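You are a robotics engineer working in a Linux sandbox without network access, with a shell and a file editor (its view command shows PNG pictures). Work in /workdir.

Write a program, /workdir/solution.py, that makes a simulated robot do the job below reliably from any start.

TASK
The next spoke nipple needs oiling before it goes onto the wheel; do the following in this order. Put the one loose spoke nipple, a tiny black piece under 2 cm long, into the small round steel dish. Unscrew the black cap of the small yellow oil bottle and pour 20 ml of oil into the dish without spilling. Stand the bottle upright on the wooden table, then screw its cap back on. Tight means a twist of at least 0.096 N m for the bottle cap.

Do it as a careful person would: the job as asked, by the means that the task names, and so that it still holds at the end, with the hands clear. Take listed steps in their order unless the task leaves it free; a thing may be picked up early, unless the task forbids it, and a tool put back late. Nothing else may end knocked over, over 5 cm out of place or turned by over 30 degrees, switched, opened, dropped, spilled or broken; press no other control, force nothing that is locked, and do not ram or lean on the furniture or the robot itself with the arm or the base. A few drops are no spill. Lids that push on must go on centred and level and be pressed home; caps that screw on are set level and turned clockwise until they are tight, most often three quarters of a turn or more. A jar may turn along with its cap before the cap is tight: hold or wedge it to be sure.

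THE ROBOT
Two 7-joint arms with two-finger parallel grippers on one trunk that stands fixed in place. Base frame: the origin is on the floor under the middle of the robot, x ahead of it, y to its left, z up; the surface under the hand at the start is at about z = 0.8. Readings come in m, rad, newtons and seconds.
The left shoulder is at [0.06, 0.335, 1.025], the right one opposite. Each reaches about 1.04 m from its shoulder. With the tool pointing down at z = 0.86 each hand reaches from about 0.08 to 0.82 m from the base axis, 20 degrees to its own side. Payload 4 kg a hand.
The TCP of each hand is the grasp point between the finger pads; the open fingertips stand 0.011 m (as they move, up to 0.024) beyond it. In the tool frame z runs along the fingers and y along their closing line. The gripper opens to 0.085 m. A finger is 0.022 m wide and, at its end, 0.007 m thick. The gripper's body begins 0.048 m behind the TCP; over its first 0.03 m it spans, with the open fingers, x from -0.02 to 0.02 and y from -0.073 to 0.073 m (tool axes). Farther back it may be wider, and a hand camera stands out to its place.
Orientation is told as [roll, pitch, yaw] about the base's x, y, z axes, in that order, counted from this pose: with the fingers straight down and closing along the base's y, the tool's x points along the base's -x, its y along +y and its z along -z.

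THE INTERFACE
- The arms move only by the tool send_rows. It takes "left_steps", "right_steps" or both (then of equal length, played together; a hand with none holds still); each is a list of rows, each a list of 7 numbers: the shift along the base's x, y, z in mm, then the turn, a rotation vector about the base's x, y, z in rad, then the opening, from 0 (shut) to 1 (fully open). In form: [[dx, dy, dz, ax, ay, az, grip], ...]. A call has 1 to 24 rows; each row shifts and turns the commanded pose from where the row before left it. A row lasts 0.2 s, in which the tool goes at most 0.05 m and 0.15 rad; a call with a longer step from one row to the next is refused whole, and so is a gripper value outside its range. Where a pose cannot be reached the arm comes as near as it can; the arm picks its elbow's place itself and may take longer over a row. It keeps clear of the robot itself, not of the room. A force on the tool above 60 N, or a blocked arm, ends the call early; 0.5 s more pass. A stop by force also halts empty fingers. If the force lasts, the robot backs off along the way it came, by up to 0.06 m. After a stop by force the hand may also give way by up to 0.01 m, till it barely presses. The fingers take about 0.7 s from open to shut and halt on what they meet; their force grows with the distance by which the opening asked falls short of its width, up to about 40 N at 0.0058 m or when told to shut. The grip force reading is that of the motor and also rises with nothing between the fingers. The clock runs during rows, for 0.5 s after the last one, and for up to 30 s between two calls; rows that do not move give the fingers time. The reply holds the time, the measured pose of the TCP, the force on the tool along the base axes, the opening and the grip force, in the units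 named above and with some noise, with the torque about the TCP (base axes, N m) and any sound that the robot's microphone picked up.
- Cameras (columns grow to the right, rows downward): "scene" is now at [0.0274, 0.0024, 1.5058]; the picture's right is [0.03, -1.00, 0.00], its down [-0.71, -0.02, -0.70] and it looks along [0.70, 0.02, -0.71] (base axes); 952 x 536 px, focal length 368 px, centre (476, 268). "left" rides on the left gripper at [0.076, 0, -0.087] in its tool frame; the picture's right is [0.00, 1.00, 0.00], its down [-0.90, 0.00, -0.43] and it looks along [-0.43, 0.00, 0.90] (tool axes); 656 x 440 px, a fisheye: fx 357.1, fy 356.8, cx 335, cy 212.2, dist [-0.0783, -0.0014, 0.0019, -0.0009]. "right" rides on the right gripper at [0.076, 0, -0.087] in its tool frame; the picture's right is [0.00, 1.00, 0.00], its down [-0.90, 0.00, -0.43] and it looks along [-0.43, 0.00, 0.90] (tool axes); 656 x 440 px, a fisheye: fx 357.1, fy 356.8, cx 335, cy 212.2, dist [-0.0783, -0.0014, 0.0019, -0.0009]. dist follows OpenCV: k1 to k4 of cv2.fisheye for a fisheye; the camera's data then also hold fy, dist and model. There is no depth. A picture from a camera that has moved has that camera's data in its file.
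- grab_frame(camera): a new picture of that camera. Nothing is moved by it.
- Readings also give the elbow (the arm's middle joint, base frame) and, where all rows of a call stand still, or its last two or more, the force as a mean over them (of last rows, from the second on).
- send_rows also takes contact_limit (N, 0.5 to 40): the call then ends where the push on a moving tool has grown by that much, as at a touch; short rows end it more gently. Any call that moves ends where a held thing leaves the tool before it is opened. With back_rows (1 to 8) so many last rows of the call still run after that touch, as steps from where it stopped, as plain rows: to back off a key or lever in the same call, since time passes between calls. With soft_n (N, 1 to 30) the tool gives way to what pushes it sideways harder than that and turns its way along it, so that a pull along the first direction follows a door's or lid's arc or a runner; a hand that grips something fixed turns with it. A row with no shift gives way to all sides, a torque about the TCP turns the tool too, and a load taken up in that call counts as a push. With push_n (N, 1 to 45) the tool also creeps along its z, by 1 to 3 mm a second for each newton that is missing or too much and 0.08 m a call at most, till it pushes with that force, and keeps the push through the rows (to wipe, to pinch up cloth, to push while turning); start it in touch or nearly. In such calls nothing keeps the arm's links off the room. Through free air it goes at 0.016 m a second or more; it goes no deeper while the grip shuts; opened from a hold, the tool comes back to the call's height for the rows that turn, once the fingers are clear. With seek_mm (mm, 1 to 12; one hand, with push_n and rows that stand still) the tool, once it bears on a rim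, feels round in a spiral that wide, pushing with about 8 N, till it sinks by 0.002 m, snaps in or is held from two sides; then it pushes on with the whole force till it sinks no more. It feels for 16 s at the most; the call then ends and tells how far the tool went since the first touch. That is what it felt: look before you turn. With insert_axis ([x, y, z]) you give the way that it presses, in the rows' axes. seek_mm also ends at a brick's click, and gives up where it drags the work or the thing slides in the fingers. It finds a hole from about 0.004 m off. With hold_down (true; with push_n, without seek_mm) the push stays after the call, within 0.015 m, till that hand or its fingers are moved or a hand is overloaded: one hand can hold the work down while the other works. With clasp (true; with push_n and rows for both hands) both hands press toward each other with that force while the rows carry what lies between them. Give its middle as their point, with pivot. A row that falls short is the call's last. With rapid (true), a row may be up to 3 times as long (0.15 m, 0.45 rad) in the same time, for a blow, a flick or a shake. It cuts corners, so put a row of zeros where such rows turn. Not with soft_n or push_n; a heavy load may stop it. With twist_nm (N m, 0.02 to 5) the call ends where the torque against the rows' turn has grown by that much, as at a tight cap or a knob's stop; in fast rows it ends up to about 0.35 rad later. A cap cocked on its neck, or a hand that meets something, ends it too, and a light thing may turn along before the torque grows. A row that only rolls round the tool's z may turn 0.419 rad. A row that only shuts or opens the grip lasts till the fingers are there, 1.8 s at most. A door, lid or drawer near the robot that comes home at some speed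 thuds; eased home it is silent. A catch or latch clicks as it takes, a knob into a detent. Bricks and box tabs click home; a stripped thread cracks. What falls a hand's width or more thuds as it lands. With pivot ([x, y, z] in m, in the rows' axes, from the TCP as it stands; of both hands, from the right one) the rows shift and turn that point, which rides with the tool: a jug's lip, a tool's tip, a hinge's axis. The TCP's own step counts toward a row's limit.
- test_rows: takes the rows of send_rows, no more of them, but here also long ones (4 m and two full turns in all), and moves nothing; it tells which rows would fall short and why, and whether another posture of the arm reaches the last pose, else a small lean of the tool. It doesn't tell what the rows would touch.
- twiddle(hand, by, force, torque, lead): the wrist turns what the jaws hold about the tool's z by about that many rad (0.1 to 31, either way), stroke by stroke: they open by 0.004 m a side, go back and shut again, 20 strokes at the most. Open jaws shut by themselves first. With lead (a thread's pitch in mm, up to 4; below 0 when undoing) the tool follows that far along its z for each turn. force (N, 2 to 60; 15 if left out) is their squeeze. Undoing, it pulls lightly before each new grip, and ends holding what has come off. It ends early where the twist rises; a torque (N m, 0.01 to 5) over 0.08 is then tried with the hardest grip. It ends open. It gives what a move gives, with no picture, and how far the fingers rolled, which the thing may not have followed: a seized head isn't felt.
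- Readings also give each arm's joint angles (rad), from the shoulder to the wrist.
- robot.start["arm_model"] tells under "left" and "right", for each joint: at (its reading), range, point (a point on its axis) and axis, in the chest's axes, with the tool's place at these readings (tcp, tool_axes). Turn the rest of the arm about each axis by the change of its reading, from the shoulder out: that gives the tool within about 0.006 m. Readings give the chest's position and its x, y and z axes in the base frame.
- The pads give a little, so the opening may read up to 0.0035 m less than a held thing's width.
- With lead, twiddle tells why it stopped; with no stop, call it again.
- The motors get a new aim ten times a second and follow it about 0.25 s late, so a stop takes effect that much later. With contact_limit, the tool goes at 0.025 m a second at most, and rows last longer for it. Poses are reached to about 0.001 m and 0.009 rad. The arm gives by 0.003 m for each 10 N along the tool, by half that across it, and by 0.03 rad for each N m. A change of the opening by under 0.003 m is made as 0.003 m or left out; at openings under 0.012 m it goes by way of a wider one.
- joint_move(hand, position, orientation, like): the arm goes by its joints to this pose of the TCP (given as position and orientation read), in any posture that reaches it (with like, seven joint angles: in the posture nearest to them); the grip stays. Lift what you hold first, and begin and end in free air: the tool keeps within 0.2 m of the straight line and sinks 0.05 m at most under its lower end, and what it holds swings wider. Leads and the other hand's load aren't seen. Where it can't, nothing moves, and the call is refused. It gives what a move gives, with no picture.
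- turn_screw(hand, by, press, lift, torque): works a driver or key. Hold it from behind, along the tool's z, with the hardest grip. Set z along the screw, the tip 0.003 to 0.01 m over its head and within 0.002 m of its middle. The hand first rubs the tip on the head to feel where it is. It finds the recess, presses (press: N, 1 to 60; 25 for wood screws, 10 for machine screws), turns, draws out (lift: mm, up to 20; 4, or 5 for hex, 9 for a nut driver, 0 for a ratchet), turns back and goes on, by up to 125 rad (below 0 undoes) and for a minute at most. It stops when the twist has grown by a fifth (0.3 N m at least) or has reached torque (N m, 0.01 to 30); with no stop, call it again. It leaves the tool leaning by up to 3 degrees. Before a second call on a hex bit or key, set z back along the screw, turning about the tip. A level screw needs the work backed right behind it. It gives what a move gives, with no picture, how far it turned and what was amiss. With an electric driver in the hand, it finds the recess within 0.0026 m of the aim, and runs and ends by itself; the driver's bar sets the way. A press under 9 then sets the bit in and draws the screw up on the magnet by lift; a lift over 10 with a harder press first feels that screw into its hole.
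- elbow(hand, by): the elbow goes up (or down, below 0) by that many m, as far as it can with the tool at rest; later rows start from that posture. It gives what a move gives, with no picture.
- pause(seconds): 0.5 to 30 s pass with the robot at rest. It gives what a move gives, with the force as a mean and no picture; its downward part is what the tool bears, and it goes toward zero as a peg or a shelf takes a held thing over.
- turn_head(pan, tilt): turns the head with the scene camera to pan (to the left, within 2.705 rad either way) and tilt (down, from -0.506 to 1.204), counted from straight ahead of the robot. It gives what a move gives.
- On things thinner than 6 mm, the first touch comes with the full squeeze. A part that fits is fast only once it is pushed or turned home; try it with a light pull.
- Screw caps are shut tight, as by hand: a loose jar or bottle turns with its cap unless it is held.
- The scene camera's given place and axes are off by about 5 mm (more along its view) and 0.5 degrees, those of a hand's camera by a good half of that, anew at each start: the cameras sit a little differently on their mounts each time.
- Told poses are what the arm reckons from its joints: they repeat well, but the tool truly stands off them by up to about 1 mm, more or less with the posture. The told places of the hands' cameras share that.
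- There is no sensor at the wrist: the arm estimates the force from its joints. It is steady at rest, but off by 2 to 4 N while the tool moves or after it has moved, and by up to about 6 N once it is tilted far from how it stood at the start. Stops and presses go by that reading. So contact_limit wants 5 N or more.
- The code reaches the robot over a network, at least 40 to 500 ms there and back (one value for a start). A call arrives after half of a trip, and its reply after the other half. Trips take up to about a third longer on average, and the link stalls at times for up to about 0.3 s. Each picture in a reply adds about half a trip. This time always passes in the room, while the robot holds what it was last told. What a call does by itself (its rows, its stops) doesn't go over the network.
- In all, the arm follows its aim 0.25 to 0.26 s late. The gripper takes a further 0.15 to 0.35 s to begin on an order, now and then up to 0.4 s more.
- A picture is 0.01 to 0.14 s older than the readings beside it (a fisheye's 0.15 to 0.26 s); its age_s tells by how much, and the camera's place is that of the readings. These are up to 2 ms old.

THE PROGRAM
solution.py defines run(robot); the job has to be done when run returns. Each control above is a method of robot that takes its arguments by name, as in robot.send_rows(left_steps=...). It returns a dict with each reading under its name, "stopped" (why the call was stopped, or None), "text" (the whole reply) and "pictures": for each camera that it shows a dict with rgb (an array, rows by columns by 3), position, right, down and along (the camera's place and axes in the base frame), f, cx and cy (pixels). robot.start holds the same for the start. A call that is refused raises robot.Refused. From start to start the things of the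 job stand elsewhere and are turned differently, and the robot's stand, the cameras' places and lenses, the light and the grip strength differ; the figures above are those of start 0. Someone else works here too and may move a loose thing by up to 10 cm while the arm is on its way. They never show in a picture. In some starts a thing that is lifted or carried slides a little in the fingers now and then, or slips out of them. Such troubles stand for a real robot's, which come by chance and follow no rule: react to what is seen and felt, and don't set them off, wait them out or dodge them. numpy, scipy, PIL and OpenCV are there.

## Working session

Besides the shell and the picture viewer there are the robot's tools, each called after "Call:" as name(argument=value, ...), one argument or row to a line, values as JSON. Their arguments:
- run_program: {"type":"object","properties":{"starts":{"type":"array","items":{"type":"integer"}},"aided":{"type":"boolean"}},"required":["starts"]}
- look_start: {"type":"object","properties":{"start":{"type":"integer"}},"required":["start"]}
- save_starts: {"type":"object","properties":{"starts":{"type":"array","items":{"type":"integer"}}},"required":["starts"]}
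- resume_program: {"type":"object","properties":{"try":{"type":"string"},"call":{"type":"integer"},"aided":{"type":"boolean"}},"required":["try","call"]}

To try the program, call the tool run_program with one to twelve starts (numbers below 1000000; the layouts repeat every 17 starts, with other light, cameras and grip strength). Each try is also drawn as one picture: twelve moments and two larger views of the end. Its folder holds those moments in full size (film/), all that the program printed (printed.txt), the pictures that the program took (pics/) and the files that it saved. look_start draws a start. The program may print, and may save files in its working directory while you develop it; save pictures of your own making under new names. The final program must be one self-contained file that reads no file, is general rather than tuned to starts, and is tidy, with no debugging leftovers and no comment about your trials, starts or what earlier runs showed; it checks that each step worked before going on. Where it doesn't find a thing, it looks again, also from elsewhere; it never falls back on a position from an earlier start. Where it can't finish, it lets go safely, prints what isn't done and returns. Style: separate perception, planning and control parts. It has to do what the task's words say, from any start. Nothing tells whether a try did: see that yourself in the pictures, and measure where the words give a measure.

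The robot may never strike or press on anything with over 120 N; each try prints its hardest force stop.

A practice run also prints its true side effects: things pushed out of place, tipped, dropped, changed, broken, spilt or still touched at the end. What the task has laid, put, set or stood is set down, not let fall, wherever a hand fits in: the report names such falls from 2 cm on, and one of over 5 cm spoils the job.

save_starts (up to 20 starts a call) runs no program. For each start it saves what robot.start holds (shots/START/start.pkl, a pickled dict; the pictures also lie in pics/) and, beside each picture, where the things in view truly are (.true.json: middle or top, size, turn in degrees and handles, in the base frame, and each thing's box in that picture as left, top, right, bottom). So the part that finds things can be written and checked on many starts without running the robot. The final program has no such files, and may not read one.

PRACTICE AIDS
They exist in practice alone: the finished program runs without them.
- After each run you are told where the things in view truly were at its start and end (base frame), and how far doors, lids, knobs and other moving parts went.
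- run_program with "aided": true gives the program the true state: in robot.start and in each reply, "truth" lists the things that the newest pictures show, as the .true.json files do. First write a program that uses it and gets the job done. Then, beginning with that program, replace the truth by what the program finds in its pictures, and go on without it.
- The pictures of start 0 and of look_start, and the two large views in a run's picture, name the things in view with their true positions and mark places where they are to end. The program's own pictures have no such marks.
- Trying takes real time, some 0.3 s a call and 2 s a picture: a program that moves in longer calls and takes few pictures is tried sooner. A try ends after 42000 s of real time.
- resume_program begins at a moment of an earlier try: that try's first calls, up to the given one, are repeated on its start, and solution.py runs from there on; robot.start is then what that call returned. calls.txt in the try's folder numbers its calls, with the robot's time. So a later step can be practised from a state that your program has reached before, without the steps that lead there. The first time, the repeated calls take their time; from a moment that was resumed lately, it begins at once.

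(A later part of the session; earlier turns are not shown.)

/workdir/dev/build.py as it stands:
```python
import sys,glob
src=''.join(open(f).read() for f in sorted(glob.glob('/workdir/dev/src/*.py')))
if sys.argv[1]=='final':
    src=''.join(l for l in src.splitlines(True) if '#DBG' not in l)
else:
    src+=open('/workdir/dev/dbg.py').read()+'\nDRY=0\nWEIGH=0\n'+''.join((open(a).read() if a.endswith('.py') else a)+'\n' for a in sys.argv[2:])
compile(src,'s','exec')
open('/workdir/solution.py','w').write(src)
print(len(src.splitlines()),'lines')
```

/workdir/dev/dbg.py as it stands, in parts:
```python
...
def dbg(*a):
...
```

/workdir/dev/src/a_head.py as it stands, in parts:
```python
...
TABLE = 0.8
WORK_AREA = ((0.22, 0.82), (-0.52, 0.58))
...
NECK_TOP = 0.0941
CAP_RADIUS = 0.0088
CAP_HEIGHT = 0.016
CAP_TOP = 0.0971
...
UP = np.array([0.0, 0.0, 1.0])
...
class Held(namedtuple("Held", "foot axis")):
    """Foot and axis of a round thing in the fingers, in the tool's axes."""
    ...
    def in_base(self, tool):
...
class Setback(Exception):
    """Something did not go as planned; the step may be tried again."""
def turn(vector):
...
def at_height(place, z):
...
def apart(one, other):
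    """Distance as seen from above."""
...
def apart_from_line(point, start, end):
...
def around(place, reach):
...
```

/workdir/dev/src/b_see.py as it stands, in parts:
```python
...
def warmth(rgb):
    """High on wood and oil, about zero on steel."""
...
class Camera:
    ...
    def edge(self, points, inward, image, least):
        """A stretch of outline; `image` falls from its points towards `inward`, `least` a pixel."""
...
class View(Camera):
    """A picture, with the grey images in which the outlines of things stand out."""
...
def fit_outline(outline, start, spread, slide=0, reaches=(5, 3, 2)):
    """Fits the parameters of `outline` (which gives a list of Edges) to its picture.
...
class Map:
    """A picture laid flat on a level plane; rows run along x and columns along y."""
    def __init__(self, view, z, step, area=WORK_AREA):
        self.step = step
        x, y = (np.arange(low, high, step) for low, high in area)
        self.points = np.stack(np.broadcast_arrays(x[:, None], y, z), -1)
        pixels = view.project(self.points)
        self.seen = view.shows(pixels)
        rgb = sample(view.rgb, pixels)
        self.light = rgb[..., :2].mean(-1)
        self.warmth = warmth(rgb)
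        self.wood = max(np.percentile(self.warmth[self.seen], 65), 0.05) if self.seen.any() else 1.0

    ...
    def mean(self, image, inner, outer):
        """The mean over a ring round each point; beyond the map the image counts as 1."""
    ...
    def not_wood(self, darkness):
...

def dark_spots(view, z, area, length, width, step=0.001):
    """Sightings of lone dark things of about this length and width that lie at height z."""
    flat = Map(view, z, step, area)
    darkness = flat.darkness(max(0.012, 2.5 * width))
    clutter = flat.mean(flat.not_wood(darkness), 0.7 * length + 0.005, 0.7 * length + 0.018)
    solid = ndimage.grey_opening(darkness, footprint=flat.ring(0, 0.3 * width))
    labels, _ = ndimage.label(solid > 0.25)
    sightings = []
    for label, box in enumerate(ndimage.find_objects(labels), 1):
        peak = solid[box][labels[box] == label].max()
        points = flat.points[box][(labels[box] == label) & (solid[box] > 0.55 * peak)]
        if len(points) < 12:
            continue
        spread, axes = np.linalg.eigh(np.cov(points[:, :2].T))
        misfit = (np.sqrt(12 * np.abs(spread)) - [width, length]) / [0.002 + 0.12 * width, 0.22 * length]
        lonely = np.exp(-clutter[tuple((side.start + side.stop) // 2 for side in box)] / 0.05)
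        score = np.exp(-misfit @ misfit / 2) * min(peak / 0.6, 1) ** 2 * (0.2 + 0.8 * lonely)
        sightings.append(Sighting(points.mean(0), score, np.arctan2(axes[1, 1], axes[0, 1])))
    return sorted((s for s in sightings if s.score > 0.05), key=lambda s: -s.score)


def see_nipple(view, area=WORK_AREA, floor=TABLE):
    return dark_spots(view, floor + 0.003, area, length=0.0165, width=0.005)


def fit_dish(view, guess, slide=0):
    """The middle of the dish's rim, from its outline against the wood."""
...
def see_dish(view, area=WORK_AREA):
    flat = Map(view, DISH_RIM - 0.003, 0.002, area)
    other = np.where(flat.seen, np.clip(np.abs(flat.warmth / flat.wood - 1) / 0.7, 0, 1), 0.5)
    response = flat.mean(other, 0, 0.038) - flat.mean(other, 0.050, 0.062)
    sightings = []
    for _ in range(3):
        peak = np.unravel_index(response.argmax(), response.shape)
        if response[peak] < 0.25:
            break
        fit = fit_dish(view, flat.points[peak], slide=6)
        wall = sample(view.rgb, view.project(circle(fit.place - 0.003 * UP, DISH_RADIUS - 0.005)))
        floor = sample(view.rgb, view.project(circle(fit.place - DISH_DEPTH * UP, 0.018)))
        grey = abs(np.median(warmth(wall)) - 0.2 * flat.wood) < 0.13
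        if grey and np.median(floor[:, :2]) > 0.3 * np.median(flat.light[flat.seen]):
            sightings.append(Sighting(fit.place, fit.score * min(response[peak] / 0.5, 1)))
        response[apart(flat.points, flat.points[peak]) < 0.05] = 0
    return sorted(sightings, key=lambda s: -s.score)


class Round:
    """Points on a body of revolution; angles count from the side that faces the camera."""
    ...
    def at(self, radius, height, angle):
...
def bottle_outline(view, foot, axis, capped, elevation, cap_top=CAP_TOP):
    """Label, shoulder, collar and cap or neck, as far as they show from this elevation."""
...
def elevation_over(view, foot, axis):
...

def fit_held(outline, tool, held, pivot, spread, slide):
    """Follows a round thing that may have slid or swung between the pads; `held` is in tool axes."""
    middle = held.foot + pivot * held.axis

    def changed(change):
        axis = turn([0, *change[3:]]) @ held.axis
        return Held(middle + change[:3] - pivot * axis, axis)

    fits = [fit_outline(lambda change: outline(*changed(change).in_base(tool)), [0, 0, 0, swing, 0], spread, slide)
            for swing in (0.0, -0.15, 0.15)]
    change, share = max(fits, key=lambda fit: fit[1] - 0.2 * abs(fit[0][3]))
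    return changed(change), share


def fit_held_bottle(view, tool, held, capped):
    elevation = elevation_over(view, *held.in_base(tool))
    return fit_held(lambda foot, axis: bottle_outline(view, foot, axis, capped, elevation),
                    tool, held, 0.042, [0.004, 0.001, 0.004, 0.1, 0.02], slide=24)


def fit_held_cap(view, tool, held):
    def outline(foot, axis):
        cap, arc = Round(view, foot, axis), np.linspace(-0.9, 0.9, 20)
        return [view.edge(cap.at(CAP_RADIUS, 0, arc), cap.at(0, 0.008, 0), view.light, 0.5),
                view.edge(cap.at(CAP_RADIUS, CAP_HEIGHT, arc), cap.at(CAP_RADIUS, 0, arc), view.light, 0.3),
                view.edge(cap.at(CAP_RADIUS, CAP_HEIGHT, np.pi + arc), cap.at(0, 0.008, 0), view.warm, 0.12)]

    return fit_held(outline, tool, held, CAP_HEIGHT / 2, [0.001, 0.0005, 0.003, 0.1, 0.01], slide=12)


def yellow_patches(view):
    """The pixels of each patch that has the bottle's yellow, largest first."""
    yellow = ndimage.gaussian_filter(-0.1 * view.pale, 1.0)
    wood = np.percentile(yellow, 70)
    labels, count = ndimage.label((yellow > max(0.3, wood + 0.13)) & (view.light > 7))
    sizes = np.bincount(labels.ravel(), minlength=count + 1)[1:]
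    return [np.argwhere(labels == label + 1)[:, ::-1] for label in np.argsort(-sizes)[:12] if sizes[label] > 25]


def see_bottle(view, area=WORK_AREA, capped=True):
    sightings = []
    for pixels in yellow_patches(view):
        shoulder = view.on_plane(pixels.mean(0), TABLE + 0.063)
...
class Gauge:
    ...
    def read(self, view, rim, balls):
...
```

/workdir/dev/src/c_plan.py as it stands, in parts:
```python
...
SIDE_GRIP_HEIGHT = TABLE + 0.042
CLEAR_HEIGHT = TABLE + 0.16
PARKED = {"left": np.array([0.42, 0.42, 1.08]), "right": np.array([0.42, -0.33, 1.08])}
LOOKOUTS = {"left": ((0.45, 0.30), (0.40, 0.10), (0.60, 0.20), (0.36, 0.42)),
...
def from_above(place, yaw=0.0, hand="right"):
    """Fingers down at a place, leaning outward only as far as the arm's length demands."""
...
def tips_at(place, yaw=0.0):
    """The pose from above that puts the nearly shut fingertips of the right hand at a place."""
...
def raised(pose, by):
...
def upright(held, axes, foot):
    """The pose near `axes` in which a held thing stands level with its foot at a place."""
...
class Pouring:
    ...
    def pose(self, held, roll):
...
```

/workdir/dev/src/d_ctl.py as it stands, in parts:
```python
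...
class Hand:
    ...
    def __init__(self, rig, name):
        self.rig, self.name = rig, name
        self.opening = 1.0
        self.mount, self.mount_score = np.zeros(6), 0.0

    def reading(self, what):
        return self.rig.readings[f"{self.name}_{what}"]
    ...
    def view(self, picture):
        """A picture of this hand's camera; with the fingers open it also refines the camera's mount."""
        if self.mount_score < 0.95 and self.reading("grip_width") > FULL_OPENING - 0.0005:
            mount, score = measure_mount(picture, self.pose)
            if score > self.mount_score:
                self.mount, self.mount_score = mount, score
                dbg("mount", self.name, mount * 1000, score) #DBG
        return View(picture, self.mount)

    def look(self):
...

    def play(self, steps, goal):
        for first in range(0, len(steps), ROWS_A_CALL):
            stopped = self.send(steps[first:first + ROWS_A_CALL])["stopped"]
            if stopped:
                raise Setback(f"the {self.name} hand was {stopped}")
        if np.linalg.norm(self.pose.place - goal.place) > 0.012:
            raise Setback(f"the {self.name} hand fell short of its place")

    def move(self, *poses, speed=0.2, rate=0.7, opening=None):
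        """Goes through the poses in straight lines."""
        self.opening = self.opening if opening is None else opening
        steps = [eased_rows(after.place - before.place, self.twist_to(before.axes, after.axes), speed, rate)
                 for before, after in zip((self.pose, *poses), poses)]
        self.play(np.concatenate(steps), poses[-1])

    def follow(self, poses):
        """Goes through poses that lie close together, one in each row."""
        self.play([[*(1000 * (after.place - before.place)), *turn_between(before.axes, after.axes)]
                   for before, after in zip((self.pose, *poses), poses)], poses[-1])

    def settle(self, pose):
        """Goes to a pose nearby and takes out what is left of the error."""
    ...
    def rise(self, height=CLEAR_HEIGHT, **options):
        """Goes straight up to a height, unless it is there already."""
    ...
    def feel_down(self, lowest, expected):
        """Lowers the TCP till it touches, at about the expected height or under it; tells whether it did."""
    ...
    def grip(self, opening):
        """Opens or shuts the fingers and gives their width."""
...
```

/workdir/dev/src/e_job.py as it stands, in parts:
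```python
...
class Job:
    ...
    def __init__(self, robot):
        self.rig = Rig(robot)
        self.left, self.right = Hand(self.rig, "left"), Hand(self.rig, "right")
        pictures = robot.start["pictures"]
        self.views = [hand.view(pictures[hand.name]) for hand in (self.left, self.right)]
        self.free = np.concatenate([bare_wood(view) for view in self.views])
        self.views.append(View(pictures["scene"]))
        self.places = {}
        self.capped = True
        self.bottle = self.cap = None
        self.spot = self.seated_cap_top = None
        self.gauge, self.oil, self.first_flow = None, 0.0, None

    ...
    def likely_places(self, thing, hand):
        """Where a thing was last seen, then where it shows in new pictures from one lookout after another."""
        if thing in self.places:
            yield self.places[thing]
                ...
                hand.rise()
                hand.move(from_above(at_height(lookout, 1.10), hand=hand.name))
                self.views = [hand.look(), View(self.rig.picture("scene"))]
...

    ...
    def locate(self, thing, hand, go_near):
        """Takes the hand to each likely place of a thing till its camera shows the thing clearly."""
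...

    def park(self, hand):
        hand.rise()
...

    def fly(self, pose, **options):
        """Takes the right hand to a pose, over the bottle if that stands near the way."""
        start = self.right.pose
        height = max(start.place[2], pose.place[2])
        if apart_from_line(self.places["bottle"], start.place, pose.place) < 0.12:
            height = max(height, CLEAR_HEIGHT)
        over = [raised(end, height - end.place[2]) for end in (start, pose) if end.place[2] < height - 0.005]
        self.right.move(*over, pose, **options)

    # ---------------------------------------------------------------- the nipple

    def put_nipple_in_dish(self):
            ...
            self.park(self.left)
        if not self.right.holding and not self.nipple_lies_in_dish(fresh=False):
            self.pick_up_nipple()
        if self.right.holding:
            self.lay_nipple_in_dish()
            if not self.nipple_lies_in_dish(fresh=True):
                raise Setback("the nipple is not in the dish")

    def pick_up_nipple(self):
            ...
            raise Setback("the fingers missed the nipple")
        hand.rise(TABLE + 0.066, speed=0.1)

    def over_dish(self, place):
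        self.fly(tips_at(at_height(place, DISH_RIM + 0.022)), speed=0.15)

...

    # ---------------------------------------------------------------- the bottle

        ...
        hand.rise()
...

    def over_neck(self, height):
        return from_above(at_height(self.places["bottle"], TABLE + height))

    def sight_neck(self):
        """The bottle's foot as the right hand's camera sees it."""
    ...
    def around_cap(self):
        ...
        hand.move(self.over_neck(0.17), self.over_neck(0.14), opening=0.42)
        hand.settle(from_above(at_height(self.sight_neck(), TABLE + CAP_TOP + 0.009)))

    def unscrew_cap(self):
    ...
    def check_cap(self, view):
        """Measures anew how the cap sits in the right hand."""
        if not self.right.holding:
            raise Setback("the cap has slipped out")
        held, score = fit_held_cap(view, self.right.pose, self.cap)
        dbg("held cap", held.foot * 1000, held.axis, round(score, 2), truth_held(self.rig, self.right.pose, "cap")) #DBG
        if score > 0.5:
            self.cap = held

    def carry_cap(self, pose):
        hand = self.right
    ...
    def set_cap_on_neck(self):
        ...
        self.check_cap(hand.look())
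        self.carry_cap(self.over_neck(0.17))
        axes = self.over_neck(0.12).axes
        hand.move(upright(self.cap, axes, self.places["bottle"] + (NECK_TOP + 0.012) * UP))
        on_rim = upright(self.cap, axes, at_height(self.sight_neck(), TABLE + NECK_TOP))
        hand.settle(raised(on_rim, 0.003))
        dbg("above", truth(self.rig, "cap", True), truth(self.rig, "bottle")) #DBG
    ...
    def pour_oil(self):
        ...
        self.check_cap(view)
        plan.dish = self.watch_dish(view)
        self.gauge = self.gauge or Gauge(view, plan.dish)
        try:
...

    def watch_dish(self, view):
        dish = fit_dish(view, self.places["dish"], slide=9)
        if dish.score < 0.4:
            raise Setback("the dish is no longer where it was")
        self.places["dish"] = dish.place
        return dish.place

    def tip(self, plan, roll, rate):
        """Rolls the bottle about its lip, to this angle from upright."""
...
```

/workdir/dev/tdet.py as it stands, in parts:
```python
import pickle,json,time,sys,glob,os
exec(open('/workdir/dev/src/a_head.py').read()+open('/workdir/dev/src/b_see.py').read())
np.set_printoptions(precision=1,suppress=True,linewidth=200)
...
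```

View /tmp/a.png

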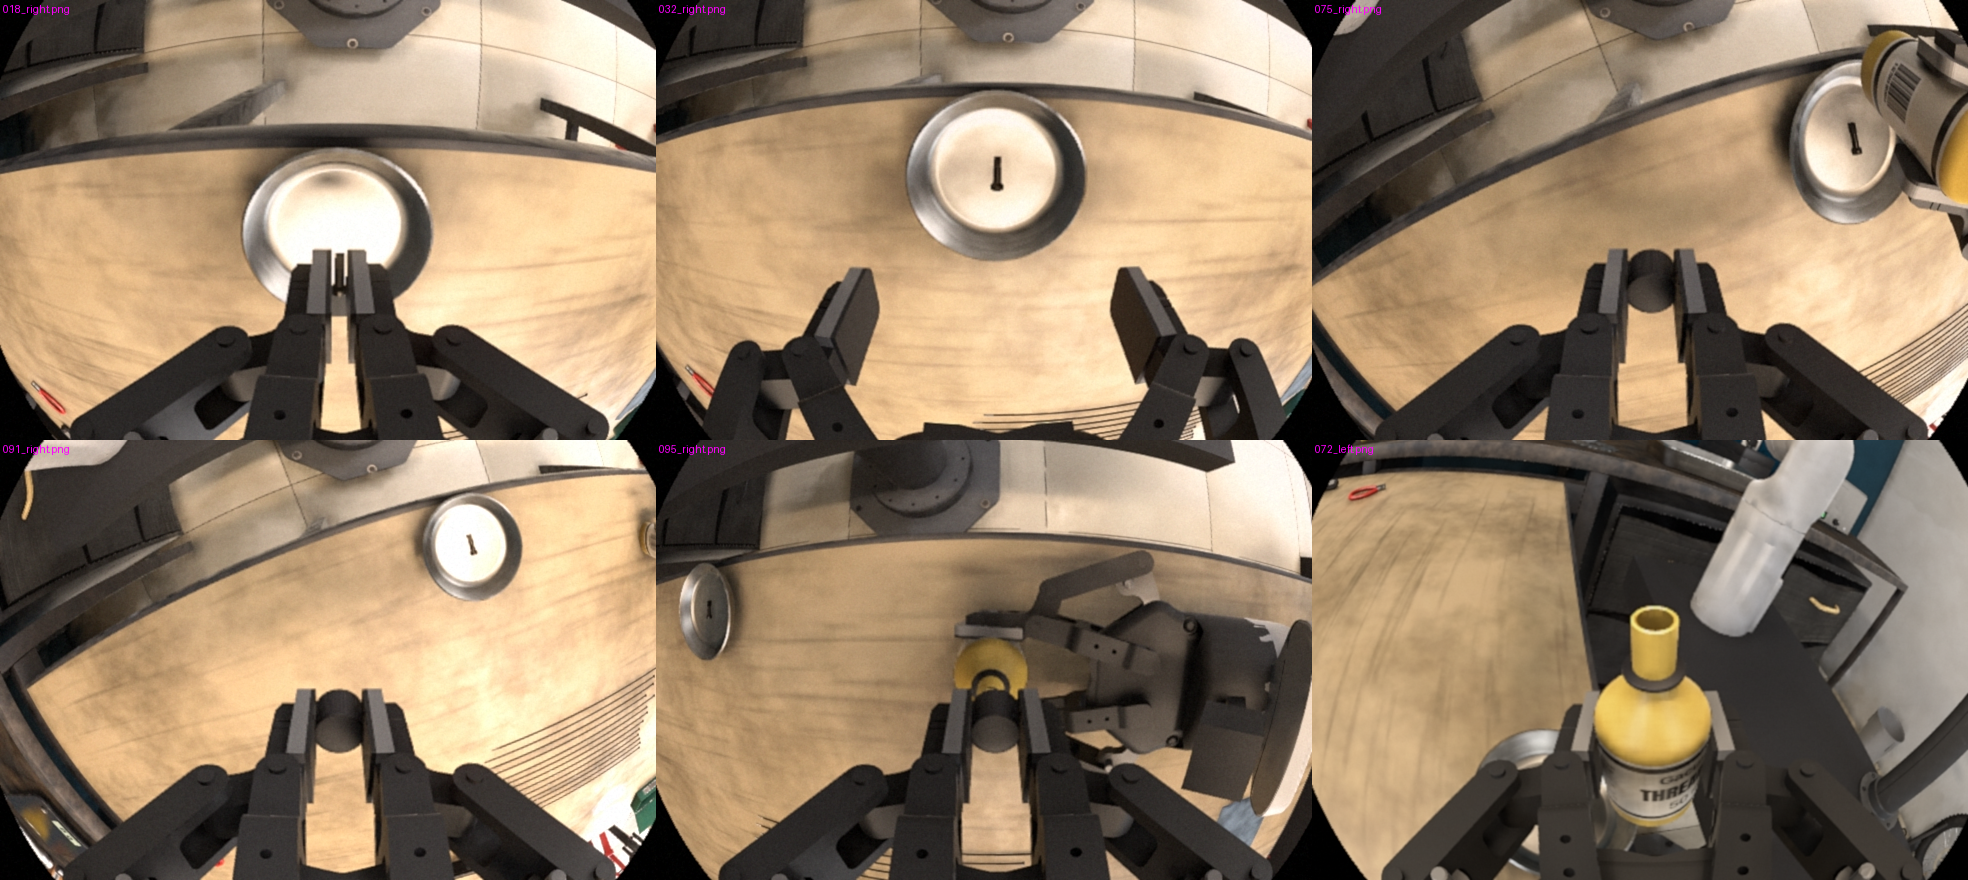

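```bash
cd /workdir/dev && python3 - <<'E'
def sub(f,*pairs):
    s=open(f).read()
    for a,b in pairs:
        assert s.count(a)==1,(f,a,s.count(a))
        s=s.replace(a,b)
    open(f,'w').write(s)
import inspect; open('ed.py','w').write('''def sub(f,*pairs):
    f='/workdir/dev/src/'+f if '/' not in f else f
    s=open(f).read()
    for a,b in pairs:
        assert s.count(a)==1,(f,a,s.count(a))
        s=s.replace(a,b)
    open(f,'w').write(s)
def between(f,a,b,new):
    f='/workdir/dev/src/'+f if '/' not in f else f
    s=open(f).read(); assert s.count(a)==1,(a,s.count(a)); i=s.index(a); j=s.index(b,i+1) if b else len(s)
    open(f,'w').write(s[:i]+new+s[j:])
''')
from ed import *
sub('b_see.py',
("np.percentile(self.warmth[self.seen], 65)","np.percentile(self.warmth[self.seen], 75)"),
("np.clip(np.abs(flat.warmth / flat.wood - 1) / 0.7, 0, 1)","np.clip(2 * np.abs(flat.warmth / flat.wood - 1) - 0.4, 0, 1)"),
("min(response[peak] / 0.5, 1)","min(response[peak] / 0.4, 1)"),
("if response[peak] < 0.25:","if response[peak] < 0.2:"),
('''def dark_spots(view, z, area, length, width, step=0.001):
    """Sightings of lone dark things of about this length and width that lie at height z."""
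    flat = Map(view, z, step, area)
''','''def dark_spots(view, z, area, length, width, on_wood=True):
    """Sightings of dark things of about this length and width at height z; on wood, lone ones count more."""
    flat = Map(view, z, 0.001, area)
'''),
("flat.mean(flat.not_wood(darkness), 0.7 * length","flat.mean(flat.not_wood(darkness) & on_wood, 0.7 * length"),
('''def see_nipple(view, area=WORK_AREA, floor=TABLE):
    return dark_spots(view, floor + 0.003, area, length=0.0165, width=0.005)
''','''def see_nipple(view, area=WORK_AREA):
    return dark_spots(view, TABLE + 0.003, area, length=0.0165, width=0.005)


def shows_nipple_in_dish(view, rim):
    spots = dark_spots(view, rim[2] - 0.01, around(rim, 0.06), length=0.0165, width=0.005, on_wood=False)
    dbg("in dish", spots[:3]) #DBG
    return any(apart(spot.place, rim) < 0.032 and spot.score > 0.2 for spot in spots)
'''))
between('b_see.py','def fit_held(outline','def yellow_patches','''def fit_held_bottle(view, tool, held, capped):
    """Follows the bottle, which may have slid or swung between the pads; also gives the fit's score."""
    elevation = elevation_over(view, *held.in_base(tool))
    middle = held.foot + 0.042 * held.axis

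    def changed(change):
        axis = turn([0, *change[3:]]) @ held.axis
        return Held(middle + change[:3] - 0.042 * axis, axis)

    fits = [fit_outline(lambda change: bottle_outline(view, *changed(change).in_base(tool), capped, elevation),
                        [0, 0, 0, swing, 0], [0.004, 0.001, 0.004, 0.1, 0.02], slide=24)
            for swing in (0.0, -0.15, 0.15)]
    change, share = max(fits, key=lambda fit: fit[1] - 0.2 * abs(fit[0][3]))
    return changed(change), share


def fit_held_cap(view, tool, held):
    """Follows the cap, which may have slid between the pads, by its two ends against the wood."""
    def outline(shift):
        cap, arc = Round(view, *Held(held.foot + shift, held.axis).in_base(tool)), np.linspace(-0.9, 0.9, 20)
        return [view.edge(cap.at(CAP_RADIUS - 0.0003, height, side + arc), cap.at(0, 0.008, 0), view.light, 0.4)
                for height, side in ((0, 0), (CAP_HEIGHT, np.pi))]

    shift, share = fit_outline(outline, np.zeros(3), [0.0007, 0.0002, 0.0015], slide=12)
    return Held(held.foot + shift, held.axis), share


''')
sub('d_ctl.py',
("def play(self, steps, goal):","def play(self, steps, goal, tolerance):"),
("goal.place) > 0.012:","goal.place) > tolerance:"),
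("self.play(np.concatenate(steps), poses[-1])","self.play(np.concatenate(steps), poses[-1], 0.03)"),
("poses), poses)], poses[-1])","poses), poses)], poses[-1], 0.008)"))
sub('c_plan.py',("CLEAR_HEIGHT = TABLE + 0.16\n","LOW_HEIGHT = TABLE + 0.07\nCLEAR_HEIGHT = TABLE + 0.16\n"))
between('e_job.py','    def fly(self','    # ---------------------------------------------------------------- the nipple','''    def fly(self, pose, **options):
        """Takes the right hand to a pose, over the dish, and over the bottle if that stands near the way."""
        start, over = self.right.pose, []
        if apart(start.place, pose.place) > 0.012:
            near = apart_from_line(self.places["bottle"], start.place, pose.place) < 0.10
            height = CLEAR_HEIGHT if near else LOW_HEIGHT
            over = [raised(end, height - end.place[2]) for end in (start, pose) if end.place[2] < height - 0.005]
        self.right.move(*over, pose, **options)

''')
between('e_job.py','    def over_dish(self','    # ---------------------------------------------------------------- the bottle','''    def sight_dish(self):
        """The dish, from where the right hand's camera sees all of it past the fingers."""
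        def go_near(place):
            self.fly(from_above(at_height(place, TABLE + 0.085) + [0.02, 0, 0]), speed=0.15)

        return self.locate("dish", self.right, go_near).place

    def lay_nipple_in_dish(self):
        hand = self.right
        dish = self.sight_dish()
        if apart(hand.pose.place, dish) > 0.04:
            dish = self.sight_dish()
        floor = tips_at(dish - 0.012 * UP)
        hand.move(raised(floor, 0.03), speed=0.1)
        dish = self.follow_dish(hand.look())
        if not hand.holding:
            raise Setback("the nipple has slipped out")
        floor = tips_at(dish - 0.012 * UP)
        hand.move(raised(floor, 0.006), speed=0.08)
        if not hand.feel_down(floor.place[2] - 0.012, floor.place[2]):
            raise Setback("the fingers did not meet the dish's floor")
        hand.move(raised(hand.pose, 0.001))
        hand.grip(0.25)
        hand.rise(LOW_HEIGHT, speed=0.1)

    def nipple_lies_in_dish(self):
        self.right.opening = 1.0
        dish = self.sight_dish()
        return shows_nipple_in_dish(self.right.newest_view, dish)

''')
sub('e_job.py',
('''        if not self.right.holding and not self.nipple_lies_in_dish(fresh=False):
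            self.pick_up_nipple()
        if self.right.holding:
            self.lay_nipple_in_dish()
            if not self.nipple_lies_in_dish(fresh=True):
                raise Setback("the nipple is not in the dish")
''','''        if not self.right.holding:
            if self.nipple_lifted and self.nipple_lies_in_dish():
                return
            self.pick_up_nipple()
        self.lay_nipple_in_dish()
        if not self.nipple_lies_in_dish():
            raise Setback("the nipple is not in the dish")
'''),
("        hand.rise(TABLE + 0.066, speed=0.1)\n","        self.nipple_lifted = True\n        hand.rise(LOW_HEIGHT, speed=0.1)\n"),
("        self.capped = True\n        self.bottle = self.cap","        self.nipple_lifted, self.capped = False, True\n        self.bottle = self.cap"),
("at_height(lookout, 1.10)","at_height(lookout, 1.06)"),
('''    def watch_dish(self, view):
        dish = fit_dish(view, self.places["dish"], slide=9)
        if dish.score < 0.4:
            raise Setback("the dish is no longer where it was")
        self.places["dish"] = dish.place
        return dish.place

''',''),
('''    def park(self, hand):''','''    def follow_dish(self, view):
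        """The dish's rim, near where it was seen just before."""
        dish = fit_dish(view, self.places["dish"], slide=9)
        dbg("follow dish", dish) #DBG
        if dish.score < 0.3:
            raise Setback("the dish is no longer where it was")
        self.places["dish"] = dish.place
        return dish.place

    def park(self, hand):'''),
("plan.dish = self.watch_dish(view)\n        self.gauge","plan.dish = self.follow_dish(view)\n        self.gauge"),
("plan.dish = self.watch_dish(view)\n        self.oil","plan.dish = self.follow_dish(view)\n        self.oil"),
('''    def over_neck(self, height):
        return from_above(at_height(self.places["bottle"], TABLE + height))
''','''    def over_neck(self, height):
        """A pose of the right hand from which its camera sees the neck past the fingers."""
        return from_above(at_height(self.places["bottle"], TABLE + height) + [0.012, 0, 0])
'''),
('''        hand.settle(from_above(at_height(self.sight_neck(), TABLE + CAP_TOP + 0.009)))
''','''        grasp = from_above(at_height(self.sight_neck(), TABLE + CAP_TOP + 0.009))
        hand.move(raised(grasp, 0.022), speed=0.1)
        hand.settle(grasp)
'''),
('''        self.carry_cap(self.over_neck(0.17))
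        axes = self.over_neck(0.12).axes
        hand.move(upright(self.cap, axes, self.places["bottle"] + (NECK_TOP + 0.012) * UP))
        on_rim = upright(self.cap, axes, at_height(self.sight_neck(), TABLE + NECK_TOP))
''','''        self.carry_cap(self.over_neck(0.17))
        hand.move(self.over_neck(0.14))
        on_rim = upright(self.cap, hand.pose.axes, at_height(self.sight_neck(), TABLE + NECK_TOP))
        hand.move(raised(on_rim, 0.008), speed=0.1)
'''),
)
sub('d_ctl.py',("        return View(picture, self.mount)\n","        self.newest_view = View(picture, self.mount)\n        return self.newest_view\n"),
("        self.mount, self.mount_score = np.zeros(6), 0.0\n","        self.mount, self.mount_score = np.zeros(6), 0.0\n        self.newest_view = None\n"))
E
sed -i 's/^exec(open(.\/workdir\/dev\/src\/a_head.py.).read()+open(.\/workdir\/dev\/src\/b_see.py.).read())/&\ndbg=lambda *a:None/' tdet.py; python3 tdet.py | cut -c1-16,43-70 | paste - - - ; python3 build.py dev DRY=1
```

```text
 0 q 0.82 1.00 |d 75/18 77/29 60/27 OK | b 9	 1 q 0.95 1.00 |d 99/28 84/18 84/13 OK | b 1	 2 q 0.80 1.00 |d 88/29 75/21 86/23 OK | b 8
 3 q 0.84 0.93 |d 68/20 86/26 78/25 OK | b 9	 4 q 0.85 1.00 |d 85/27 74/19 80/ 0 OK | b 1	 5 q 0.90 1.00 |d 91/27 75/27 79/ 0 OK | b 1
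 6 q 0.90 1.00 |d 82/23 64/27 63/ 0 OK | b 9	 7 q 0.92 1.00 |d 70/10 78/22 79/19 OK | b 1	 8 q 0.92 0.94 |d 78/19 68/25 96/ 7 OK | b 1
 9 q 0.90 1.00 |d 80/21 85/30 53/26 OK | b 9	10 q 0.92 1.00 |d 90/22 62/16 78/14 OK | b 1	11 q 0.96 1.00 |d 86/21 99/18 85/ 0 OK | b 9
12 q 0.82 1.00 |d 82/19 92/25 86/24 OK | b 9	13 q 0.72 1.00 |d 90/20 75/25 68/30 OK | b 1	14 q 0.74 0.94 |d 83/25 84/25 80/36 OK | b 1
15 q 0.94 1.00 |d 66/18 64/39 73/13 OK | b 1	16 q 0.76 1.00 |d 90/26 82/14 78/ 0 OK | b 7	17 q 0.89 0.92 |d 77/19 80/29 79/23 OK | b 9
18 q 0.94 1.00 |d 95/25 91/24 90/ 0 OK | b 8	19 q 0.93 1.00 |d 92/23 61/20 76/ 0 OK | b 8	20 q 0.81 1.00 |d 79/22 86/20 76/23 OK | b 1
21 q 0.96 1.00 |d 68/24 70/22 61/ 0 OK | b 1	22 q 0.96 1.00 |d 94/25 89/28 78/29 OK | b 9	23 q 0.82 1.00 |d 87/15 90/20 43/34 OK | b 9
24 q 0.95 1.00 |d 80/26 90/37 95/ 0 OK | b 1	25 q 0.79 1.00 |d 69/27 84/15 97/ 0 OK | b 9	26 q 0.94 1.00 |d 79/16 81/ 0 75/ 0 OK | b 9
27 q 0.95 1.00 |d 89/19 69/33 89/ 0 OK | b 1	28 q 0.85 0.95 |d 97/25 49/16 85/22 OK | b 1	29 q 0.96 0.95 |d 85/23 86/17 81/ 0 OK | b 9
30 q 0.75 1.00 |d 76/20 81/15  0/81 OK | b 1	31 q 0.70 0.89 |d 70/15 75/29 100/14 OK | b 	32 q 1.00 1.00 |d 75/25 73/ 0 77/20 OK | b 1
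33 q 0.93 1.00 |d 96/23 90/22 94/ 0 OK | b 1	34 q 0.94 1.00 |d 76/28 70/27 82/16 OK | b 9	35 q 0.95 1.00 |d 98/20 80/16 89/16 OK | b 9
36 q 0.91 1.00 |d 87/19 77/25 72/ 0 OK | b 9	n [1.9 3.5 9.1]	d [2.1 3.8 7. ]
b [1.9 3.7 8.1]		
1346 lines
```

Call:
run_program(
  starts=[0,4,6,9,11,16],
  aided=true,
)

```text
start 0: the program ran to its end; ended at 208 s after 92 calls; force stops 0; side effects: none; picture: runs/011_start0/film.png
truly, at the start (base frame, m): nipple dish middle [0.655, -0.176, 0.811], turned 51.0 degrees; oil bottle middle [0.553, 0.348, 0.846], turned -78.0 degrees; lacing table top [0.69, 0.02, 0.8], turned -90.0 degrees; bottle cap middle [0.553, 0.348, 0.888], turned -78.0 degrees; spoke middle [0.598, 0.094, 0.802], turned 176.0 degrees; spoke middle [0.612, 0.084, 0.802], turned 4.0 degrees
truly, at the end (base frame, m): spoke nipple middle [0.654, -0.176, 0.81], turned -85.0 degrees; nipple dish middle [0.655, -0.176, 0.811], turned 51.0 degrees; oil bottle middle [0.481, 0.11, 0.846], turned -75.0 degrees; lacing table top [0.69, 0.02, 0.8], turned -90.0 degrees; bottle cap middle [0.481, 0.11, 0.889], turned 14.0 degrees; spoke middle [0.598, 0.094, 0.802], turned 176.0 degrees; spoke middle [0.612, 0.084, 0.802], turned 4.0 degrees; spoke middle [0.626, 0.085, 0.802], turned 177.0 degrees; spoke middle [0.654, 0.097, 0.802], turned 5.0 degrees; spoke middle [0.639, 0.068, 0.802], turned 4.0 degrees; spoke middle [0.667, 0.079, 0.802], turned 4.0 degrees; spoke middle [0.681, 0.086, 0.802], turned 177.0 degrees; spoke middle [0.695, 0.078, 0.802], turned 177.0 degrees; spoke middle [0.71, 0.072, 0.802], turned 178.0 degrees; spoke middle [0.724, 0.074, 0.802], turned 178.0 degrees; spoke middle [0.736, 0.082, 0.802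], turned 178.0 degrees
truly, parts that move: kitchen scale tare button slides from 0 (shut) to 2 (open) mm: -0 at the start, -0 to -0 on the way, -0 at the end
Done, with about 0 ml of oil in the dish.

start 4: the program ran to its end; ended at 179 s after 83 calls; force stops 0; side effects: none; picture: runs/011_start4/film.png
truly, at the start (base frame, m): nipple dish middle [0.514, 0.13, 0.811], turned 29.0 degrees; oil bottle middle [0.373, 0.054, 0.846], turned 134.0 degrees; lacing table top [0.69, 0.02, 0.8], turned -90.0 degrees; bottle cap middle [0.373, 0.054, 0.888], turned 134.0 degrees; spoke middle [0.598, 0.094, 0.802], turned 176.0 degrees; spoke middle [0.612, 0.084, 0.802], turned 4.0 degrees; spoke middle [0.626, 0.085, 0.802], turned 177.0 degrees
truly, at the end (base frame, m): spoke nipple middle [0.512, 0.13, 0.81], turned -83.0 degrees; nipple dish middle [0.514, 0.13, 0.811], turned 29.0 degrees; oil bottle middle [0.371, 0.055, 0.846], turned 130.0 degrees; lacing table top [0.69, 0.02, 0.8], turned -90.0 degrees; bottle cap middle [0.371, 0.055, 0.889], turned -138.0 degrees; spoke middle [0.598, 0.094, 0.802], turned 176.0 degrees; spoke middle [0.612, 0.084, 0.802], turned 4.0 degrees; spoke middle [0.626, 0.085, 0.802], turned 177.0 degrees; spoke middle [0.639, 0.068, 0.802], turned 4.0 degrees; spoke middle [0.654, 0.097, 0.802], turned 5.0 degrees; spoke middle [0.667, 0.079, 0.802], turned 4.0 degrees; spoke middle [0.681, 0.086, 0.802], turned 177.0 degrees; spoke middle [0.695, 0.078, 0.802], turned 177.0 degrees; spoke middle [0.71, 0.072, 0.802], turned 178.0 degrees; spoke middle [0.724, 0.074, 0.802], turned 178.0 degrees; spoke middle [0.736, 0.082, 0.802], turned 178.0 degrees
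truly, parts that move: kitchen scale tare button slides from 0 (shut) to 2 (open) mm: -0 at the start, -0 to -0 on the way, -0 at the end
Done, with about 0 ml of oil in the dish.

start 6: the program ran to its end; ended at 192 s after 89 calls; force stops 0; side effects: none; picture: runs/011_start6/film.png
truly, at the start (base frame, m): nipple dish middle [0.4, 0.081, 0.811], turned -90.0 degrees; oil bottle middle [0.507, 0.158, 0.846], turned -105.0 degrees; lacing table top [0.64, 0.07, 0.8], turned -90.0 degrees; bottle cap middle [0.507, 0.158, 0.888], turned -105.0 degrees; spoke middle [0.548, 0.144, 0.802], turned 176.0 degrees; spoke middle [0.562, 0.134, 0.802], turned 4.0 degrees; spoke middle [0.576, 0.135, 0.802], turned 177.0 degrees; spoke middle [0.604, 0.147, 0.802], turned 5.0 degrees; spoke middle [0.589, 0.118, 0.802], turned 4.0 degrees
truly, at the end (base frame, m): spoke nipple middle [0.398, 0.082, 0.81], turned -79.0 degrees; nipple dish middle [0.4, 0.081, 0.811], turned -90.0 degrees; oil bottle middle [0.521, 0.032, 0.846], turned -106.0 degrees; lacing table top [0.64, 0.07, 0.8], turned -90.0 degrees; bottle cap middle [0.521, 0.032, 0.889], turned -15.0 degrees; spoke middle [0.548, 0.144, 0.802], turned 176.0 degrees; spoke middle [0.562, 0.134, 0.802], turned 4.0 degrees; spoke middle [0.576, 0.135, 0.802], turned 177.0 degrees; spoke middle [0.589, 0.118, 0.802], turned 4.0 degrees; spoke middle [0.604, 0.147, 0.802], turned 5.0 degrees; spoke middle [0.617, 0.129, 0.802], turned 4.0 degrees; spoke middle [0.631, 0.136, 0.802], turned 177.0 degrees; spoke middle [0.645, 0.128, 0.802], turned 177.0 degrees; spoke middle [0.66, 0.122, 0.802], turned 178.0 degrees; spoke middle [0.674, 0.124, 0.802], turned 178.0 degrees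; spoke middle [0.686, 0.133, 0.802], turned 178.0 degrees
truly, parts that move: kitchen scale tare button slides from 0 (shut) to 2 (open) mm: -0 at the start, -0 to -0 on the way, -0 at the end
Done, with about 0 ml of oil in the dish.

start 9: the program ran to its end; ended at 182 s after 92 calls; force stops 0; side effects: none; picture: runs/011_start9/film.png
truly, at the start (base frame, m): nipple dish middle [0.454, 0.058, 0.811], turned -156.0 degrees; oil bottle middle [0.551, 0.107, 0.846], turned 154.0 degrees; lacing table top [0.69, 0.02, 0.8], turned -90.0 degrees; bottle cap middle [0.551, 0.107, 0.888], turned 154.0 degrees; spoke middle [0.598, 0.094, 0.802], turned 176.0 degrees; spoke middle [0.612, 0.084, 0.802], turned 4.0 degrees; spoke middle [0.626, 0.085, 0.802], turned 177.0 degrees; spoke middle [0.639, 0.068, 0.802], turned 4.0 degrees; spoke middle [0.654, 0.097, 0.802], turned 5.0 degrees; spoke middle [0.667, 0.079, 0.802], turned 4.0 degrees
truly, at the end (base frame, m): spoke nipple middle [0.454, 0.058, 0.81], turned -82.0 degrees; nipple dish middle [0.454, 0.058, 0.811], turned -156.0 degrees; oil bottle middle [0.551, -0.029, 0.846], turned 155.0 degrees; lacing table top [0.69, 0.02, 0.8], turned -90.0 degrees; bottle cap middle [0.551, -0.029, 0.889], turned -116.0 degrees; spoke middle [0.598, 0.094, 0.802], turned 176.0 degrees; spoke middle [0.612, 0.084, 0.802], turned 4.0 degrees; spoke middle [0.626, 0.085, 0.802], turned 177.0 degrees; spoke middle [0.639, 0.068, 0.802], turned 4.0 degrees; spoke middle [0.654, 0.097, 0.802], turned 5.0 degrees; spoke middle [0.667, 0.079, 0.802], turned 4.0 degrees; spoke middle [0.681, 0.086, 0.802], turned 177.0 degrees; spoke middle [0.695, 0.078, 0.802], turned 177.0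 degrees; spoke middle [0.71, 0.072, 0.802], turned 178.0 degrees; spoke middle [0.724, 0.074, 0.802], turned 178.0 degrees; spoke middle [0.736, 0.082, 0.802], turned 178.0 degrees
truly, parts that move: kitchen scale tare button slides from 0 (shut) to 2 (open) mm: -0 at the start, -0 to -0 on the way, -0 at the end
Done, with about 0 ml of oil in the dish.

start 11: the program ran to its end; ended at 210 s after 87 calls; force stops 0; side effects: none; picture: runs/011_start11/film.png
truly, at the start (base frame, m): nipple dish middle [0.356, -0.244, 0.811], turned -33.0 degrees; oil bottle middle [0.456, 0.216, 0.846], turned 169.0 degrees; lacing table top [0.64, 0.02, 0.8], turned -90.0 degrees; bottle cap middle [0.456, 0.216, 0.888], turned 169.0 degrees; spoke middle [0.548, 0.094, 0.802], turned 176.0 degrees; spoke middle [0.562, 0.084, 0.802], turned 4.0 degrees; spoke middle [0.576, 0.085, 0.802], turned 177.0 degrees; spoke middle [0.604, 0.097, 0.802], turned 5.0 degrees; spoke middle [0.589, 0.068, 0.802], turned 4.0 degrees; spoke middle [0.617, 0.079, 0.802], turned 4.0 degrees; spoke middle [0.631, 0.086, 0.802], turned 177.0 degrees; spoke middle [0.645, 0.078, 0.802], turned 177.0 degrees; spoke middle [0.66, 0.072, 0.802], turned 178.0 degrees; spoke middle [0.674, 0.074, 0.802], turned 178.0 degrees; spoke middle [0.686, 0.083, 0.802], turned 178.0 degrees; spoke middle [0.701, 0.089, 0.802], turned 5.0 degrees
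truly, at the end (base frame, m): spoke nipple middle [0.353, -0.244, 0.81], turned -78.0 degrees; nipple dish middle [0.356, -0.244, 0.811], turned -33.0 degrees; oil bottle middle [0.42, 0.16, 0.846], turned 165.0 degrees; lacing table top [0.64, 0.02, 0.8], turned -90.0 degrees; bottle cap middle [0.42, 0.16, 0.888], turned -104.0 degrees; spoke middle [0.548, 0.094, 0.802], turned 176.0 degrees; spoke middle [0.562, 0.084, 0.802], turned 4.0 degrees; spoke middle [0.576, 0.085, 0.802], turned 177.0 degrees; spoke middle [0.604, 0.097, 0.802], turned 5.0 degrees; spoke middle [0.589, 0.068, 0.802], turned 4.0 degrees; spoke middle [0.617, 0.079, 0.802], turned 4.0 degrees; spoke middle [0.631, 0.086, 0.802], turned 177.0 degrees; spoke middle [0.645, 0.078, 0.802], turned 177.0 degrees; spoke middle [0.66, 0.072, 0.802], turned 178.0 degrees; spoke middle [0.674, 0.074, 0.802], turned 178.0 degrees; spoke middle [0.686, 0.083, 0.802], turned 178.0 degrees
truly, parts that move: kitchen scale tare button slides from 0 (shut) to 2 (open) mm: -0 at the start, -0 to -0 on the way, -0 at the end
Done, with about 0 ml of oil in the dish.

start 16: the program ran to its end; ended at 324 s after 259 calls; force stops 0; side effects: spoke oil/cap is still touched; picture: runs/011_start16/film.png
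truly, at the start (base frame, m): nipple dish middle [0.385, 0.112, 0.811], turned -156.0 degrees; oil bottle middle [0.539, -0.089, 0.846], turned 1.0 degrees; lacing table top [0.69, -0.03, 0.8], turned -90.0 degrees; bottle cap middle [0.539, -0.089, 0.888], turned 1.0 degrees; spoke middle [0.598, 0.044, 0.802], turned 176.0 degrees; spoke middle [0.612, 0.034, 0.802], turned 4.0 degrees; spoke middle [0.639, 0.018, 0.802], turned 4.0 degrees; spoke middle [0.626, 0.035, 0.802], turned 177.0 degrees; spoke middle [0.667, 0.029, 0.802], turned 4.0 degrees; spoke middle [0.654, 0.047, 0.802], turned 5.0 degrees
truly, at the end (base frame, m): spoke nipple middle [0.384, 0.113, 0.81], turned -84.0 degrees; nipple dish middle [0.385, 0.112, 0.811], turned -156.0 degrees; oil bottle middle [0.539, -0.089, 0.846], turned 2.0 degrees; lacing table top [0.69, -0.03, 0.8], turned -90.0 degrees; bottle cap middle [0.421, -0.331, 1.063], turned 2.0 degrees; spoke middle [0.598, 0.044, 0.802], turned 176.0 degrees; spoke middle [0.612, 0.034, 0.802], turned 4.0 degrees; spoke middle [0.626, 0.035, 0.802], turned 177.0 degrees; spoke middle [0.639, 0.018, 0.802], turned 4.0 degrees; spoke middle [0.654, 0.047, 0.802], turned 5.0 degrees; spoke middle [0.667, 0.029, 0.802], turned 4.0 degrees; spoke middle [0.681, 0.036, 0.802], turned 177.0 degrees; spoke middle [0.695, 0.028, 0.802], turned 177.0 degrees; spoke middle [0.71, 0.022, 0.802], turned 178.0 degrees; spoke middle [0.724, 0.024, 0.802], turned 178.0 degrees; spoke middle [0.736, 0.033, 0.802], turned 178.0 degrees
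truly, parts that move: kitchen scale tare button slides from 0 (shut) to 2 (open) mm: -0 at the start, -0 to -0 on the way, -0 at the end
Setback: the dish is nowhere to be seen.
Setback: the dish is nowhere to be seen.
Setback: the dish is nowhere to be seen.
Setback: the dish is nowhere to be seen.
Setback: the dish is nowhere to be seen.
Not done: pour the oil; stand the bottle on the table; screw the cap back on.
```

```bash
cd /workdir/runs; grep -h -E "SETBACK|sunk|sought|twiddle|proud|short" 011_*/log.txt | cut -c1-200
```

```text
[ 50 112.2] twiddle right [0.4793 0.1088 0.9155] w 0.0173 q7 2.7140 fingers rolled: -6.981 | strokes: 3 | stopped: it has come off its thread and is still held
[ 83 163.8] sunk 0.0111 T [0.48, 0.111, 0.891] tilt 0 z [0.883, 0.9]
[ 84 182.8] twiddle right [0.4809 0.1097 0.9069] w 0.0265 q7 -1.3600 fingers rolled: 4.747 | strokes: 3 | stopped: the twist at the wrist rose to the torque asked for
[ 85 194.7] twiddle right [0.4811 0.11   0.907 ] w 0.0265 q7 -1.4590 fingers rolled: 0.035 | strokes: 2 | stopped: the twist at the wrist rose to the torque asked for
[ 88 197.5] proud -0.0001 T [0.481, 0.111, 0.889] tilt 0 z [0.881, 0.897]
[ 47 110.9] twiddle right [0.4199 0.1597 0.9168] w 0.0176 q7 2.7280 fingers rolled: -7.156 | strokes: 3 | stopped: it has come off its thread and is still held
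[ 78 165.3] sunk 0.0111 T [0.419, 0.16, 0.892] tilt 0 z [0.883, 0.9]
[ 79 184.4] twiddle right [0.4196 0.1601 0.9074] w 0.0263 q7 -1.4910 fingers rolled: 4.59 | strokes: 3 | stopped: the twist at the wrist rose to the torque asked for
[ 80 196.1] twiddle right [0.4192 0.1606 0.9076] w 0.0277 q7 -1.6090 fingers rolled: 0.035 | strokes: 2 | stopped: the twist at the wrist rose to the torque asked for
[ 83 199.1] proud 0.0000 T [0.419, 0.16, 0.889] tilt 0 z [0.881, 0.897]
[ 68 111.4] twiddle right [ 0.5382 -0.0887  0.9157] w 0.0172 q7 2.8680 fingers rolled: -6.981 | strokes: 3 | stopped: it has come off its thread and is still held
[107 153.5] SETBACK the dish is nowhere to be seen
[144 195.2] SETBACK the dish is nowhere to be seen
[181 235.6] SETBACK the dish is nowhere to be seen
[218 276.5] SETBACK the dish is nowhere to be seen
[255 316.5] SETBACK the dish is nowhere to be seen
[ 41  95.1] twiddle right [0.3716 0.0537 0.9152] w 0.0171 q7 3.0260 fingers rolled: -7.679 | strokes: 3 | stopped: it has come off its thread and is still held
[ 74 136.0] sunk 0.0109 T [0.371, 0.055, 0.892] tilt 0 z [0.884, 0.9]
[ 75 154.9] twiddle right [0.3708 0.0546 0.9067] w 0.0262 q7 -1.5010 fingers rolled: 4.747 | strokes: 3 | stopped: the twist at the wrist rose to the torque asked for
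[ 76 166.3] twiddle right [0.3707 0.0546 0.9067] w 0.0262 q7 -1.5870 fingers rolled: 0.035 | strokes: 2 | stopped: the twist at the wrist rose to the torque asked for
[ 79 168.8] proud -0.0000 T [0.371, 0.055, 0.889] tilt 0 z [0.881, 0.897]
[ 49 104.0] twiddle right [0.5212 0.0293 0.9143] w 0.0172 q7 2.8220 fingers rolled: -6.981 | strokes: 3 | stopped: it has come off its thread and is still held
[ 79 142.8] sunk 0.0009 T [0.521, 0.033, 0.901] tilt 0 z [0.893, 0.909]
[ 80 147.8] sought 0.0103 T [0.521, 0.03, 0.892] tilt 1 z [0.884, 0.9]
[ 81 166.9] twiddle right [0.5203 0.0302 0.9058] w 0.0264 q7 -1.1920 fingers rolled: 4.747 | strokes: 3 | stopped: the twist at the wrist rose to the torque asked for
[ 82 179.2] twiddle right [0.5201 0.0305 0.9058] w 0.0264 q7 -1.2760 fingers rolled: 0.035 | strokes: 2 | stopped: the twist at the wrist rose to the torque asked for
[ 85 181.9] proud -0.0003 T [0.521, 0.03, 0.889] tilt 1 z [0.881, 0.897]
[ 51 102.8] twiddle right [ 0.5515 -0.0302  0.9152] w 0.0171 q7 2.9200 fingers rolled: -6.981 | strokes: 3 | stopped: it has come off its thread and is still held
[ 83 139.3] sunk 0.0109 T [0.551, -0.029, 0.892] tilt 0 z [0.883, 0.9]
[ 84 157.9] twiddle right [ 0.5511 -0.0293  0.9057] w 0.0262 q7 -1.1030 fingers rolled: 4.747 | strokes: 3 | stopped: the twist at the wrist rose to the torque asked for
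[ 85 169.8] twiddle right [ 0.5512 -0.0294  0.9057] w 0.0262 q7 -1.1760 fingers rolled: 0.035 | strokes: 2 | stopped: the twist at the wrist rose to the torque asked for
[ 88 172.7] proud -0.0001 T [0.551, -0.029, 0.889] tilt 0 z [0.881, 0.897]
```

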